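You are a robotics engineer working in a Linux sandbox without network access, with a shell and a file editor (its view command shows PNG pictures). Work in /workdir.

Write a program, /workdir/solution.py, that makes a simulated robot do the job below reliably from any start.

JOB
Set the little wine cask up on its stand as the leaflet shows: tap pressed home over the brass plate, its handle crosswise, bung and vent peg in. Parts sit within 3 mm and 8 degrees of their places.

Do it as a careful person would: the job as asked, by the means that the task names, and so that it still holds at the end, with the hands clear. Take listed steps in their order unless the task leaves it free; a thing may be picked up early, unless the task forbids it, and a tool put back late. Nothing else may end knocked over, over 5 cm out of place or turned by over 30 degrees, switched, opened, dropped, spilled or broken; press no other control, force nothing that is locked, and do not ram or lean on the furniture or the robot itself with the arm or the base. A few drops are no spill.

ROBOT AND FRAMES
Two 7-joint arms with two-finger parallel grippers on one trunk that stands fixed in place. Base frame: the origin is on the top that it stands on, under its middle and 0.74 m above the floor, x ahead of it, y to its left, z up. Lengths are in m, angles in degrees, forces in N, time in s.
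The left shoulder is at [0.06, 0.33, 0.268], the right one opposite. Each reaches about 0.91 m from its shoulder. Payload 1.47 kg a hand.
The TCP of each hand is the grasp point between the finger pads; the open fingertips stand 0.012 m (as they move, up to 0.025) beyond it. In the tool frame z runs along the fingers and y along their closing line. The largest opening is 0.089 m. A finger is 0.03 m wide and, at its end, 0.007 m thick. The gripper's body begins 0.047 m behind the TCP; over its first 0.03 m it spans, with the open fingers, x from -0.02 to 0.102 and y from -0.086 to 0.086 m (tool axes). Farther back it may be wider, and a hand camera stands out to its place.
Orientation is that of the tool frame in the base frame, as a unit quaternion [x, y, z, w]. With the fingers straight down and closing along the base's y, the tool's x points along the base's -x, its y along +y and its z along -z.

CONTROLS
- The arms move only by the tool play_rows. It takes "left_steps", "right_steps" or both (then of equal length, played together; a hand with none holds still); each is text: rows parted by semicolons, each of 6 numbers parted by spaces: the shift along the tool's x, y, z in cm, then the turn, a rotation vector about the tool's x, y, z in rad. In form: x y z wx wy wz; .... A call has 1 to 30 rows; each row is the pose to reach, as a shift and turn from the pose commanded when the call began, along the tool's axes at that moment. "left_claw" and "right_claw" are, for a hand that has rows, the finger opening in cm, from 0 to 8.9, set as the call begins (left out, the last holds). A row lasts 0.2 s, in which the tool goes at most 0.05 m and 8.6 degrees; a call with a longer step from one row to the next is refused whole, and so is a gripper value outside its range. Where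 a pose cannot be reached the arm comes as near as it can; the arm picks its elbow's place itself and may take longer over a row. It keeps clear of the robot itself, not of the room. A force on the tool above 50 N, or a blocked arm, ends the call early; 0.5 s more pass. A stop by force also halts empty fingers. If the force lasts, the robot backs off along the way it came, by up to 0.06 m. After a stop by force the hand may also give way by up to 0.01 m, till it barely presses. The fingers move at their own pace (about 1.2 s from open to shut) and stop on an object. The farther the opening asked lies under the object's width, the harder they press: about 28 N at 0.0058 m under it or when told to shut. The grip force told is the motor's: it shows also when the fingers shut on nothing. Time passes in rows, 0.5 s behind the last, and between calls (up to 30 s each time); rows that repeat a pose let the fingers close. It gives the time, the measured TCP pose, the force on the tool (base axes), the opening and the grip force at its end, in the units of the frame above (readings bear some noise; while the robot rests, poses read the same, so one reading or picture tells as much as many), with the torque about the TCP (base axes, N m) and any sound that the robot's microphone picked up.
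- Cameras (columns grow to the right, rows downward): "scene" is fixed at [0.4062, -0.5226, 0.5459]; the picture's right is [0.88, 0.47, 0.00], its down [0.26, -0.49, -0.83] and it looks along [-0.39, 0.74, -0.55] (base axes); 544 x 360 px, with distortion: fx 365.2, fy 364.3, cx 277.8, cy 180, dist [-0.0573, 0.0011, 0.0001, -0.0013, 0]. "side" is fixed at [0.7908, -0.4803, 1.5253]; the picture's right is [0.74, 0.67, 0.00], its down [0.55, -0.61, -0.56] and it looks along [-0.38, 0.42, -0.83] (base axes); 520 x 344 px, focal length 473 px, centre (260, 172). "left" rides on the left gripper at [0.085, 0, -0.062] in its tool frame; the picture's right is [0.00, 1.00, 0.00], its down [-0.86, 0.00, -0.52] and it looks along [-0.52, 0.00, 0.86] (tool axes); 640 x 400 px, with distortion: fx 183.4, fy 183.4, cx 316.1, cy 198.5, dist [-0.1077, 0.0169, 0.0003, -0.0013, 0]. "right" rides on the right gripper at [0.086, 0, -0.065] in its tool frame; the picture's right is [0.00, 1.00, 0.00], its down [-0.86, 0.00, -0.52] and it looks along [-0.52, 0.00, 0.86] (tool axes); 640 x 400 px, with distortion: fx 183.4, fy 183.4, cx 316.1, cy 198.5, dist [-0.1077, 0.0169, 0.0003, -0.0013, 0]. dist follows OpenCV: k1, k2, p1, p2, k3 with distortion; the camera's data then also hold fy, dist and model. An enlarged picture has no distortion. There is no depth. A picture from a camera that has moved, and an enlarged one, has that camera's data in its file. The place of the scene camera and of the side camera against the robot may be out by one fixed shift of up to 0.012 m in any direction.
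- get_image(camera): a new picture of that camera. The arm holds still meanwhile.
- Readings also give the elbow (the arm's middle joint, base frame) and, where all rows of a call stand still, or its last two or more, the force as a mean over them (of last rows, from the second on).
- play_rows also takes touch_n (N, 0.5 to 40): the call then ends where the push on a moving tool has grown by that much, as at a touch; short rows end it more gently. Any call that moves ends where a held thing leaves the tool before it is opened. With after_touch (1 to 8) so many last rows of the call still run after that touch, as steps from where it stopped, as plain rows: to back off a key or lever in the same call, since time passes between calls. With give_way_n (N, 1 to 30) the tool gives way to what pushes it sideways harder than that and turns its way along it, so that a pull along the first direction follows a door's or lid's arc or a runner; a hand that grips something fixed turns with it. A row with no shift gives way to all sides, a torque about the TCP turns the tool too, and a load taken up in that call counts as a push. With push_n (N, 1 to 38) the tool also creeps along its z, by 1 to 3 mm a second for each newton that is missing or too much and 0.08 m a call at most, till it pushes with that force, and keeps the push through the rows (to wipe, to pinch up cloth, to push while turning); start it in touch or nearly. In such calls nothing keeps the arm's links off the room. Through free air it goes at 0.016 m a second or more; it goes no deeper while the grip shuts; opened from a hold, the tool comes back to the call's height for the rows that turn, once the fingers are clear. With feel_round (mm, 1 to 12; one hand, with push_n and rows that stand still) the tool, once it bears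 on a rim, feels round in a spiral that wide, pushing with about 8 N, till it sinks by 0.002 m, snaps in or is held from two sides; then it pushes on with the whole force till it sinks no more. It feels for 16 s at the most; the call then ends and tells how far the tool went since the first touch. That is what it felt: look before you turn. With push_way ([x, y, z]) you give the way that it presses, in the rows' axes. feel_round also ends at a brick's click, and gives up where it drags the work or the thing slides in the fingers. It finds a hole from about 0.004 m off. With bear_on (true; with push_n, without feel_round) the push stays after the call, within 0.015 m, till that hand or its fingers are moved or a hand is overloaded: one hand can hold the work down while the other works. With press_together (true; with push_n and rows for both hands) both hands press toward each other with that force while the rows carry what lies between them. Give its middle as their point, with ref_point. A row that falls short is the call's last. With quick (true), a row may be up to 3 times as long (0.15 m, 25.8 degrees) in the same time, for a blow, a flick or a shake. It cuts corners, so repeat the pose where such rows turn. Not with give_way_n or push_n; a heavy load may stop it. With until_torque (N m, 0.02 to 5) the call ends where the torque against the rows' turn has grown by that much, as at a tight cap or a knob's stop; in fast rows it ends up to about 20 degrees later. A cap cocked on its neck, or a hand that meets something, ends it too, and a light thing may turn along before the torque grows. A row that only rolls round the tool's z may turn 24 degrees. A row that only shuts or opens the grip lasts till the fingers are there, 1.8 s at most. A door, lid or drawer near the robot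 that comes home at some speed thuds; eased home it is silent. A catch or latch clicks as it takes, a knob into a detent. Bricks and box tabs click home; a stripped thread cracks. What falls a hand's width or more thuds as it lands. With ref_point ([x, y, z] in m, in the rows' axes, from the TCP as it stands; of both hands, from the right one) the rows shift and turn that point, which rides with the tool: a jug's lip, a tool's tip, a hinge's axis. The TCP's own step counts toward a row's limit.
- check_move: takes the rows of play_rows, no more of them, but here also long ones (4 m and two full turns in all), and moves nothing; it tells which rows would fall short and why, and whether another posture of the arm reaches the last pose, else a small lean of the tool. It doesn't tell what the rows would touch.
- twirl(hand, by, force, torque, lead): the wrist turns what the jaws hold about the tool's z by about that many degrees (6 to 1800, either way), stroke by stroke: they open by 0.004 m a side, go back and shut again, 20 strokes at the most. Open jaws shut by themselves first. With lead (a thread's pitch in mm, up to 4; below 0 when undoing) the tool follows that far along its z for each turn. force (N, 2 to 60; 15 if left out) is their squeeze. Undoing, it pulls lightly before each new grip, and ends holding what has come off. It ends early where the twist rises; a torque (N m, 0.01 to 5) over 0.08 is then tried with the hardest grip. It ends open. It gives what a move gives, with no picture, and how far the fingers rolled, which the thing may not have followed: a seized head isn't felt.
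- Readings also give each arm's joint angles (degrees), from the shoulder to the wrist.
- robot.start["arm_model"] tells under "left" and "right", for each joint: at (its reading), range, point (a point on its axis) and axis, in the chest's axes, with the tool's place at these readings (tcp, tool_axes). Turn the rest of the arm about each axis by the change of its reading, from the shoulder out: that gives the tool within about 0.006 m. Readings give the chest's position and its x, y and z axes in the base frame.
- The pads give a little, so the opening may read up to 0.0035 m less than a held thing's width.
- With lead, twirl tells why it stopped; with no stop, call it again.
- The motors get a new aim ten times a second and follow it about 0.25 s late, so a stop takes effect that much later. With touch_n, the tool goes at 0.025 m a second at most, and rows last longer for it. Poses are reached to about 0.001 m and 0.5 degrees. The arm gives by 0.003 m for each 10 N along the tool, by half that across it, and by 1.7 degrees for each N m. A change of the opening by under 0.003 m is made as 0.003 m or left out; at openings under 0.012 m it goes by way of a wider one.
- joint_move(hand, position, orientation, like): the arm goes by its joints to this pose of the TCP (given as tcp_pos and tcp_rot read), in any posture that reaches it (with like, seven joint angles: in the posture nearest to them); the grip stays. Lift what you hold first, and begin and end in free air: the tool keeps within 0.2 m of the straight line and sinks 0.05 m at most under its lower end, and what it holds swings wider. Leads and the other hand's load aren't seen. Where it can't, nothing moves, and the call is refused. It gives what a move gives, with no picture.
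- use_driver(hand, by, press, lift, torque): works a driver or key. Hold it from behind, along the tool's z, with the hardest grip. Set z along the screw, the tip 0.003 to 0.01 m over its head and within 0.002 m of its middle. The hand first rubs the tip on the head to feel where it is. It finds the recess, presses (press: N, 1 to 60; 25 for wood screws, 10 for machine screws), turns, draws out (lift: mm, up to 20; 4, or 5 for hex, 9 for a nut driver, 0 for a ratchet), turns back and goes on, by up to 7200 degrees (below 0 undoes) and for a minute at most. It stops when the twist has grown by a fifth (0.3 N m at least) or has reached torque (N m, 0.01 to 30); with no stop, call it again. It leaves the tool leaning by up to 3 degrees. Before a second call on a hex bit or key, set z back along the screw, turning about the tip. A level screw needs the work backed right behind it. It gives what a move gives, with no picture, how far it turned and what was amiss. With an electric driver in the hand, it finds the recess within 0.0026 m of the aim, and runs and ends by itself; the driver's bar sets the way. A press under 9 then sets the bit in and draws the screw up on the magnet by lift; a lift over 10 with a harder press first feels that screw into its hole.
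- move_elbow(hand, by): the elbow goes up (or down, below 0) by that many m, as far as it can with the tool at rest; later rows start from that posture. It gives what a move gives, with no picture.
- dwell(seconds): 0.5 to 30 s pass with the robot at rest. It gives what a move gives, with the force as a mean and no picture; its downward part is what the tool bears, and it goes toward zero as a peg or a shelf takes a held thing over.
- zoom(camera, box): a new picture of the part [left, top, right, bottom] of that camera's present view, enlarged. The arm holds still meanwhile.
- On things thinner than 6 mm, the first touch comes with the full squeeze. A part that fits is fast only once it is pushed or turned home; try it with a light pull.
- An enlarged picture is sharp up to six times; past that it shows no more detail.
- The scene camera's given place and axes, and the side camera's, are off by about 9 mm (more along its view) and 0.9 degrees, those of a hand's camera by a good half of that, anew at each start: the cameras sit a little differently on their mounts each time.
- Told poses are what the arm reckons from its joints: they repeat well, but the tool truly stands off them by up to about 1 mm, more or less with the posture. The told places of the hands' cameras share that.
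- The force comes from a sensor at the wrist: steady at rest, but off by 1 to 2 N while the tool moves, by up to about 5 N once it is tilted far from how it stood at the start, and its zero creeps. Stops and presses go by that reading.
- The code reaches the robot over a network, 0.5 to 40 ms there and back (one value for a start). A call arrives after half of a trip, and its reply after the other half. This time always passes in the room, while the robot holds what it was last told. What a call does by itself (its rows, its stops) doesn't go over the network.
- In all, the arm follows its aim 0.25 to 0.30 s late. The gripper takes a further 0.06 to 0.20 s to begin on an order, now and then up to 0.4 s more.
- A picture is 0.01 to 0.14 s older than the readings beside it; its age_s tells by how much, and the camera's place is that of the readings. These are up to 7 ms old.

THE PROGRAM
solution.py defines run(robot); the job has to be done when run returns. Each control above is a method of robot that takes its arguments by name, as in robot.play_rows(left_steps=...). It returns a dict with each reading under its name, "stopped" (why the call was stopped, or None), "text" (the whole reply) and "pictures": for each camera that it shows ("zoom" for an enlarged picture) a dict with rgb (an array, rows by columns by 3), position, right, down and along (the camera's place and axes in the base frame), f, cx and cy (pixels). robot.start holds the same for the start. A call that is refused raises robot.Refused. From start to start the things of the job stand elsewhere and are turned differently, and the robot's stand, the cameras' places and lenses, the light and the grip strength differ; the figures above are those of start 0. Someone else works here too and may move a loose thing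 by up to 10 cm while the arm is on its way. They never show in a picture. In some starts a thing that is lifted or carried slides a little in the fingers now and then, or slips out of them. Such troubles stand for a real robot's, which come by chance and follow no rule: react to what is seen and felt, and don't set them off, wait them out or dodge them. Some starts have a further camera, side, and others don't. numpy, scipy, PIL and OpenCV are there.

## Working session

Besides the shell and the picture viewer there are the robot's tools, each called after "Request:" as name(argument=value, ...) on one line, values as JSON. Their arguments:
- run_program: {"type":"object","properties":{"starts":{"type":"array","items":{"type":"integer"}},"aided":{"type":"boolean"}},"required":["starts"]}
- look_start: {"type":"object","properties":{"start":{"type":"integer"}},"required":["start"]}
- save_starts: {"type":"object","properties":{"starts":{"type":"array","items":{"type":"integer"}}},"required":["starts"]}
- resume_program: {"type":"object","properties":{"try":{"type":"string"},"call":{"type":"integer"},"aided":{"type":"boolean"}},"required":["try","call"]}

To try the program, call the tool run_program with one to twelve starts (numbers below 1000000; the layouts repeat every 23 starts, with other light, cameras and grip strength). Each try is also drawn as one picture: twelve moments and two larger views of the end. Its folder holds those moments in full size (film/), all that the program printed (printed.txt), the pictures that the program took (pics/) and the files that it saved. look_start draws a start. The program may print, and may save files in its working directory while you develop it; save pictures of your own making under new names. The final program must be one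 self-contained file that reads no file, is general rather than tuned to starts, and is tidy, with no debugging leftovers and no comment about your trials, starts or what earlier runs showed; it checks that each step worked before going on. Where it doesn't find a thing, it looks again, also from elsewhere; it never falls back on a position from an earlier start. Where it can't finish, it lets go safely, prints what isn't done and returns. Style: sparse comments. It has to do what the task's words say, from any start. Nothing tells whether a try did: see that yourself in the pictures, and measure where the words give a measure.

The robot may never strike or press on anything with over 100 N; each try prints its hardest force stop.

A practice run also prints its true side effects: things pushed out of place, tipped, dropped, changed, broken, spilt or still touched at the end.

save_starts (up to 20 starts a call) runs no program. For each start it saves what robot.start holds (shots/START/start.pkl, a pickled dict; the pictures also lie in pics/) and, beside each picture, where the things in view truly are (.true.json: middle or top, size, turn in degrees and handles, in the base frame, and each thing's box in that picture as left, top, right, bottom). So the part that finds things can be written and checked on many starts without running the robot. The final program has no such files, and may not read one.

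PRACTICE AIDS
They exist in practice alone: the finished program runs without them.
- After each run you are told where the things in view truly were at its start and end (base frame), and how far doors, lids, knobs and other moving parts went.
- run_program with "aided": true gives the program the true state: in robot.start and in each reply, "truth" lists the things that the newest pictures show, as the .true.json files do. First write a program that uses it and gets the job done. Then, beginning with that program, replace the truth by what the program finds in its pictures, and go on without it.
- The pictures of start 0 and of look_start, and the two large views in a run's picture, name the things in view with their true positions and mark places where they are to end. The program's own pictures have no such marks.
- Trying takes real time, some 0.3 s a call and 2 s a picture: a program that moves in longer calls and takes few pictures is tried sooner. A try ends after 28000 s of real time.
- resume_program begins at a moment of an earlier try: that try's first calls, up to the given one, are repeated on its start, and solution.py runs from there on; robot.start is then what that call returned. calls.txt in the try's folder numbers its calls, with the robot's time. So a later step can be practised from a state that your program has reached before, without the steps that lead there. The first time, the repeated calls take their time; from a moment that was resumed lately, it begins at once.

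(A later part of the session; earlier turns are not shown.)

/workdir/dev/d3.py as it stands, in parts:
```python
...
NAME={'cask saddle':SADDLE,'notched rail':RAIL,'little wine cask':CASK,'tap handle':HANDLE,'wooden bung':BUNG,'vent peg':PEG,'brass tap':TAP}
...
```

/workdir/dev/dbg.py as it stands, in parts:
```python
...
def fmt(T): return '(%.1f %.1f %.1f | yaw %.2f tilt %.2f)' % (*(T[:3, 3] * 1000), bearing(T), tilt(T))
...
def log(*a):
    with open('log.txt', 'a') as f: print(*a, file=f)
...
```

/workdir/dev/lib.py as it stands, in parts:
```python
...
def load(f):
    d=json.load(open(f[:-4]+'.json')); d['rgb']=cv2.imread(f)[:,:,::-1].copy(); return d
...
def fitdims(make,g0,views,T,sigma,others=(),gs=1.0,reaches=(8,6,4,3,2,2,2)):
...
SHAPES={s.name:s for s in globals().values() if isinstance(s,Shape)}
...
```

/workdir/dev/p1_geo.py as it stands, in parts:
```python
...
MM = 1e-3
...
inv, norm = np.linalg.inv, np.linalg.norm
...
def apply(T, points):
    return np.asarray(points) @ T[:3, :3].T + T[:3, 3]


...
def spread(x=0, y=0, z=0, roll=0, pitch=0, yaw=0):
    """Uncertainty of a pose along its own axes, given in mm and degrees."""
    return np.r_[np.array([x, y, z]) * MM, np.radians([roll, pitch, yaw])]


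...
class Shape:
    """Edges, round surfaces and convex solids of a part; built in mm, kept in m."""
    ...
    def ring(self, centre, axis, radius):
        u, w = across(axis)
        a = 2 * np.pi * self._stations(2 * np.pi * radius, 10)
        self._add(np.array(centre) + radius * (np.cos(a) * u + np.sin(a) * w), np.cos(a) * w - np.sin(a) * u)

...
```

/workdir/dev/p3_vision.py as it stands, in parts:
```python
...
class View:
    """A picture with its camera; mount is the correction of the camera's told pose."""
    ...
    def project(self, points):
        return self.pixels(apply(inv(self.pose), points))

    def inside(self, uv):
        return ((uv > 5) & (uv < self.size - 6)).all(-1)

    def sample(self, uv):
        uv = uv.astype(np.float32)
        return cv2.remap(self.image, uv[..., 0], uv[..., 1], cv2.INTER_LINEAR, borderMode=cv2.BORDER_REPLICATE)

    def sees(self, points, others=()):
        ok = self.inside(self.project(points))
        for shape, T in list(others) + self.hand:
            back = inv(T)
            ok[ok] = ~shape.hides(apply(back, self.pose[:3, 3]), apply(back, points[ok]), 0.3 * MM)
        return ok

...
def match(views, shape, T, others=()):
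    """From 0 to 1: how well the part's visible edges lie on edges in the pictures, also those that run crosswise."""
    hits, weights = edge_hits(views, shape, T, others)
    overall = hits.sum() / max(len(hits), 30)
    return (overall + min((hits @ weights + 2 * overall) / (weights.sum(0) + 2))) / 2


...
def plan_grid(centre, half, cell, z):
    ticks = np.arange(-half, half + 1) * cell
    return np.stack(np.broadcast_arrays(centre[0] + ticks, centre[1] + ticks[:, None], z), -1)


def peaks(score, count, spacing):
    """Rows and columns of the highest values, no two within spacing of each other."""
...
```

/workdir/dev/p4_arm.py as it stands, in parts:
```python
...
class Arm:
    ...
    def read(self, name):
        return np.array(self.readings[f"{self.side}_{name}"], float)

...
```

View /workdir/m.png

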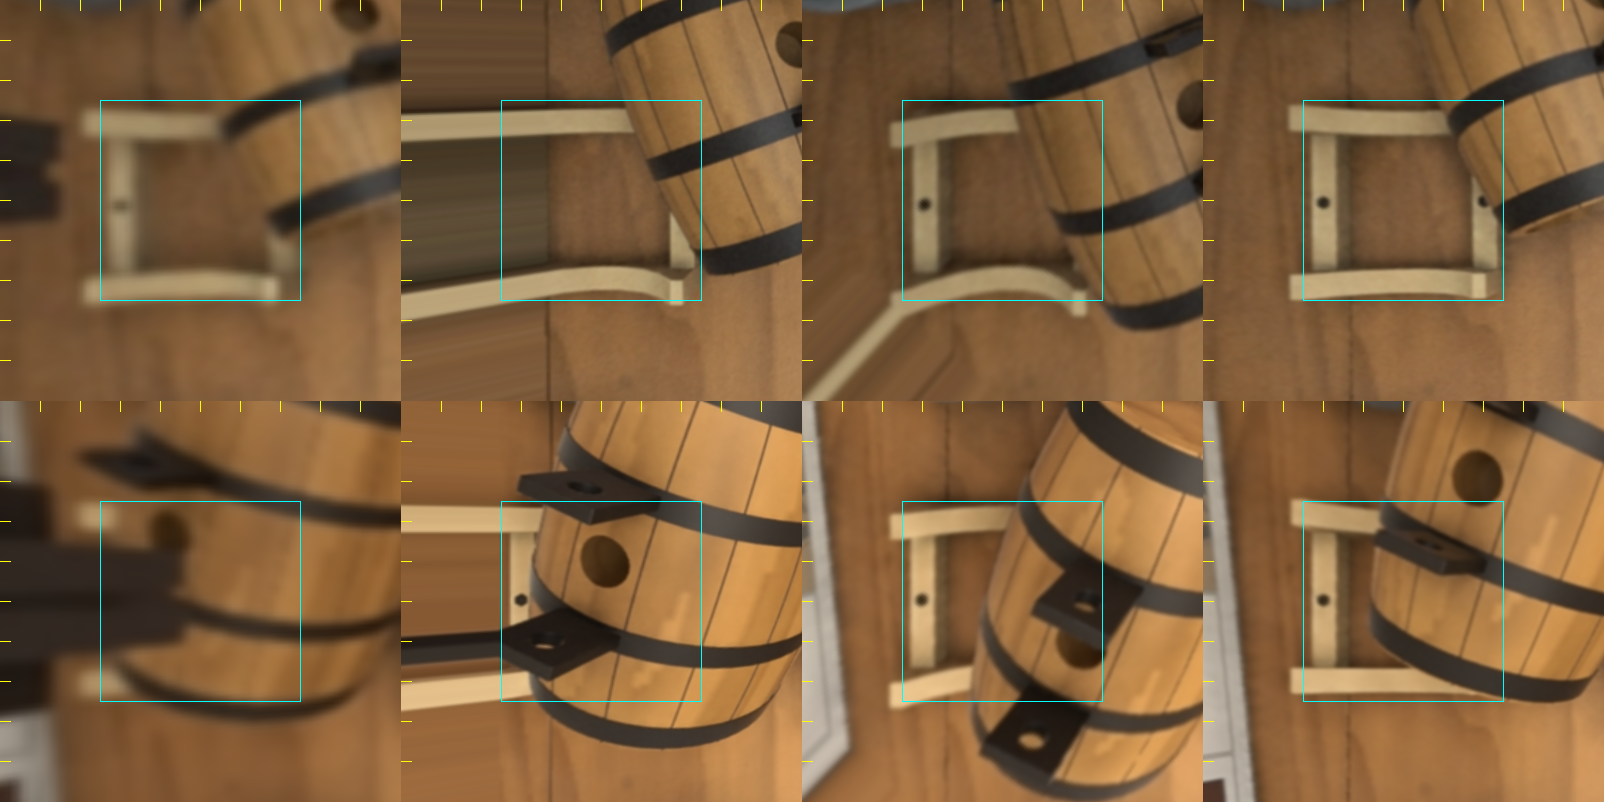

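```bash
cd /workdir; cat >> dev/fallen.py <<'E'


def changes(before, after, size, others):
    """Spots on the bench where a thing of about that size shows in the later picture alone, with their scores."""
    cell = 2 * MM
    grid = plan_grid(after.tool[:2, 3] - (0.03, 0), 125, cell, 0.022)
    old, new = (norm(np.gradient(np.log(view.sample(view.project(grid)) + 20), axis=(0, 1)), axis=(0, 3))
                for view in (before, after))
    seen = after.sees(grid.reshape(-1, 3), others).reshape(new.shape).astype(np.float32)
    fresh = np.clip(new - 1.3 * cv2.dilate(old, np.ones((3, 3))) - 0.01, 0, 0.05) * cv2.erode(seen, np.ones((5, 5)))
    score = cv2.GaussianBlur(fresh, (0, 0), size / 3 / cell)
    return [(score[j, i], grid[j, i, :2]) for j, i in peaks(score, 8, int(0.015 / cell + size / 2 / cell))]
E
cat > dev/d5.py <<'E'
exec(open('/workdir/dev/d3.py').read().split("def one")[0])
ims=[]
for f in sorted(glob.glob('/workdir/runs/026_*/drops.pkl')):
    D=pickle.load(open(f,'rb'))
    if not D['things']: continue
    V={tag:View(p,m,t,o) for tag,p,m,t,o in D['views']}
    others=[(SHAPES[n],T) for n,T in D['known'] if n in('base','rack','tray')]
    print(f)
    for t in D['things']:
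        if t['name'] not in NAME or t['centre'][2]<0: continue
        shape=NAME[t['name']]; size=np.ptp(shape.corners,axis=0).max(); t0=time.time()
        spots=sorted(sum([changes(V['before',k],V['after',k],size,others) for k in range(3)],[]),key=lambda s:-s[0])
        def who(p):
            d=[norm(p-u['centre'][:2]) for u in D['things']]; k=np.argmin(d)
            return D['things'][k]['name'].split()[-1] if d[k]<(0.09 if 'wine' in D['things'][k]['name'] else 0.05) else '-'
        mine=[(s,norm(p-t['centre'][:2])) for s,p in spots if norm(p-t['centre'][:2])<0.02+size*0.4]
        false=[(round(s*1000,1),(p*1000).round().tolist()) for s,p in spots if who(p) in '-base']
        print('  %-8s'%shape.name,['%.1f/%.0fmm'%(s*1000,d*1000) for s,d in mine][:3],'false',false[:3],'%.1fs'%(time.time()-t0))
E
python3 dev/d5.py
```

```text
/workdir/runs/026_start14/drops.pkl
  saddle   ['6.5/31mm'] false [(np.float32(13.5), [-22.0, 130.0]), (np.float32(12.1), [52.0, 23.0]), (np.float32(8.5), [16.0, 188.0])] 0.5s
  saddle   ['12.3/25mm', '11.3/35mm', '7.9/52mm'] false [(np.float32(13.5), [-22.0, 130.0]), (np.float32(12.1), [52.0, 23.0]), (np.float32(8.5), [16.0, 188.0])] 0.5s
  rail     ['5.9/18mm', '4.9/21mm'] false [(np.float32(10.8), [-18.0, 130.0]), (np.float32(8.4), [58.0, 9.0]), (np.float32(6.4), [6.0, 183.0])] 0.5s
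  cask     ['11.2/25mm', '9.5/67mm', '7.7/29mm'] false [(np.float32(8.8), [-14.0, 130.0]), (np.float32(7.6), [68.0, 9.0]), (np.float32(6.1), [-4.0, 95.0])] 0.5s
  handle   ['34.9/32mm', '27.2/4mm', '24.8/9mm'] false [(np.float32(29.5), [42.0, 25.0]), (np.float32(25.4), [-8.0, 102.0]), (np.float32(23.8), [134.0, 92.0])] 0.4s
  bung     ['16.6/18mm', '15.2/19mm'] false [(np.float32(35.8), [40.0, 21.0]), (np.float32(31.8), [-4.0, 100.0]), (np.float32(30.7), [136.0, 90.0])] 0.4s
  tap      ['28.0/4mm', '24.3/19mm', '10.9/27mm'] false [(np.float32(20.0), [48.0, 31.0]), (np.float32(17.9), [-20.0, 112.0]), (np.float32(15.4), [132.0, 84.0])] 0.5s
/workdir/runs/026_start16/drops.pkl
  saddle   ['13.0/37mm', '11.4/32mm', '10.0/35mm'] false [(np.float32(10.1), [-90.0, 211.0]), (np.float32(9.4), [90.0, -128.0]), (np.float32(7.9), [156.0, -126.0])] 0.4s
  saddle   ['13.7/38mm', '11.3/6mm', '8.2/46mm'] false [(np.float32(10.1), [-90.0, 211.0]), (np.float32(9.4), [90.0, -128.0]), (np.float32(7.9), [156.0, -126.0])] 0.4s
  rail     ['11.3/59mm', '9.2/25mm', '7.3/21mm'] false [(np.float32(8.5), [160.0, -76.0]), (np.float32(7.5), [86.0, -124.0]), (np.float32(7.5), [-90.0, 211.0])] 0.4s
  cask     ['5.3/18mm'] false [(np.float32(7.6), [148.0, -94.0]), (np.float32(6.0), [80.0, 4.0]), (np.float32(6.0), [172.0, -79.0])] 0.4s
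  handle   ['10.2/11mm'] false [(np.float32(27.1), [-90.0, 211.0]), (np.float32(23.9), [84.0, -156.0]), (np.float32(22.0), [84.0, -92.0])] 0.4s
  bung     [] false [(np.float32(34.7), [-90.0, 211.0]), (np.float32(31.5), [84.0, -160.0]), (np.float32(29.3), [84.0, -88.0])] 0.4s
  vent peg ['16.4/3mm'] false [(np.float32(29.8), [-90.0, 211.0]), (np.float32(26.5), [84.0, -158.0]), (np.float32(24.6), [84.0, -90.0])] 0.4s
  tap      ['26.1/14mm', '25.2/14mm', '6.4/35mm'] false [(np.float32(17.2), [-90.0, 211.0]), (np.float32(14.8), [86.0, -144.0]), (np.float32(14.1), [186.0, 33.0])] 0.4s
/workdir/runs/026_start5/drops.pkl
  saddle   ['11.4/32mm', '8.7/7mm', '7.1/31mm'] false [(np.float32(15.9), [-8.0, 232.0]), (np.float32(8.3), [-70.0, 240.0]), (np.float32(4.8), [130.0, -68.0])] 0.4s
  saddle   ['11.6/24mm', '10.3/16mm', '9.2/46mm'] false [(np.float32(15.9), [-8.0, 232.0]), (np.float32(8.3), [-70.0, 240.0]), (np.float32(4.8), [130.0, -68.0])] 0.4s
  rail     ['3.3/24mm'] false [(np.float32(9.3), [-60.0, 238.0]), (np.float32(6.2), [14.0, 296.0]), (np.float32(4.4), [98.0, -126.0])] 0.4s
  cask     ['12.6/61mm', '9.8/49mm', '6.3/57mm'] false [(np.float32(8.4), [-66.0, 238.0]), (np.float32(5.3), [20.0, 302.0]), (np.float32(3.6), [262.0, 44.0])] 0.4s
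  handle   ['24.2/3mm'] false [(np.float32(27.8), [-16.0, 268.0]), (np.float32(27.6), [-20.0, 212.0]), (np.float32(24.0), [132.0, -152.0])] 0.4s
  bung     ['36.8/11mm', '34.9/9mm'] false [(np.float32(35.1), [-20.0, 212.0]), (np.float32(33.8), [-8.0, 266.0]), (np.float32(33.2), [-38.0, 266.0])] 0.4s
  vent peg ['19.0/5mm', '11.0/30mm'] false [(np.float32(30.3), [-20.0, 212.0]), (np.float32(30.1), [-10.0, 266.0]), (np.float32(26.6), [132.0, -154.0])] 0.4s
  tap      ['17.0/4mm', '10.2/7mm'] false [(np.float32(19.5), [-22.0, 264.0]), (np.float32(18.9), [-20.0, 216.0]), (np.float32(11.9), [136.0, -98.0])] 0.4s
/workdir/runs/026_start9/drops.pkl
  saddle   ['17.3/32mm', '13.8/31mm'] false [(np.float32(24.7), [126.0, 16.0]), (np.float32(14.5), [44.0, 130.0]), (np.float32(14.5), [64.0, 16.0])] 0.4s
  saddle   ['15.1/30mm', '14.3/36mm'] false [(np.float32(24.7), [126.0, 16.0]), (np.float32(14.5), [44.0, 130.0]), (np.float32(14.5), [64.0, 16.0])] 0.4s
  rail     ['12.4/37mm', '10.6/42mm'] false [(np.float32(21.9), [128.0, 20.0]), (np.float32(14.0), [74.0, 130.0]), (np.float32(11.1), [55.0, 20.0])] 0.4s
  cask     ['19.5/61mm', '18.9/46mm', '16.6/41mm'] false [(np.float32(12.7), [60.0, 130.0]), (np.float32(12.2), [140.0, -42.0]), (np.float32(10.1), [218.0, 26.0])] 0.4s
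  handle   ['33.6/2mm', '27.0/12mm'] false [(np.float32(38.2), [112.0, -22.0]), (np.float32(26.8), [78.0, -10.0]), (np.float32(26.2), [28.0, 130.0])] 0.4s
  bung     ['22.3/6mm'] false [(np.float32(34.2), [26.0, 154.0]), (np.float32(33.6), [152.0, 28.0]), (np.float32(30.5), [44.0, 106.0])] 0.4s
  vent peg ['13.2/5mm'] false [(np.float32(40.4), [110.0, -22.0]), (np.float32(29.2), [26.0, 154.0]), (np.float32(27.4), [28.0, 130.0])] 0.4s
  tap      ['26.5/23mm', '24.8/3mm', '6.1/42mm'] false [(np.float32(29.9), [132.0, 20.0]), (np.float32(20.4), [32.0, 130.0]), (np.float32(4.8), [226.0, 476.0])] 0.4s
```

```bash
cd /workdir; cat > dev/d6.py <<'E'
exec(open('/workdir/dev/d3.py').read().split("def one")[0])
for f in sorted(glob.glob('/workdir/runs/02[46]_*/drops.pkl')):
    D=pickle.load(open(f,'rb'))
    T=[T for n,T in D['known'] if n=='tray'][0]
    vs=[View(p,m,t,o) for tag,p,m,t,o in D['views'] if tag[0]=='close' and t[1,3]>0.28]
    if not vs: continue
    out=[]
    for x,r0 in((-80,6),(-25,6),(30,9),(80,3.3)):
        def make(g):
            s=Shape('h',1); s.step=2*np.pi*g[2]/30; s.ring((g[0],g[1],18),Z,g[2]); return s
        use=[v for v in vs if v.inside(v.project(apply(T,make((x,0,r0)).points))).all()]
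        if not use: continue
        g,_=fitdims(make,(x,0,r0),use,T,spread(),gs=1.0)
        out.append('%s m%.2f'%(g.round(2),match(use,make(g),T)))
    print(f[14:26],fmt(T),*out)
E
python3 dev/d6.py
```

```text
024_start0/d (175.6 445.4 0.3 | yaw 89.86 tilt 0.06) [-80.34  -0.21   5.48] m1.00 [-25.27   0.57   6.4 ] m0.42 [29.92 -0.03  8.46] m0.90 [79.86 -0.01  3.08] m0.90
026_start14/ (175.0 446.6 0.4 | yaw 89.83 tilt 0.09) [-80.14  -0.94   5.48] m0.79 [-25.26  -0.48   5.3 ] m0.78 [29.82 -0.39  8.47] m0.68 [79.83 -0.39  3.07] m0.91
026_start16/ (174.9 445.5 0.4 | yaw 90.15 tilt 0.09) [-79.84  -0.03   5.45] m0.93 [-24.94  -0.03   5.32] m0.79 [30.43 -0.13  8.13] m0.45 [79.88 -0.22  3.06] m0.80
026_start5/d (224.7 446.1 0.2 | yaw 90.00 tilt 0.04) [-80.06  -0.25   5.49] m0.92 [-25.05  -0.23   5.29] m0.91 [29.95 -0.24  8.49] m0.93 [80.   -0.12  3.08] m1.00
026_start9/d (225.2 445.9 0.2 | yaw 90.38 tilt 0.06) [-80.07   0.72   5.38] m0.76 [-25.08   0.23   5.26] m0.79
```

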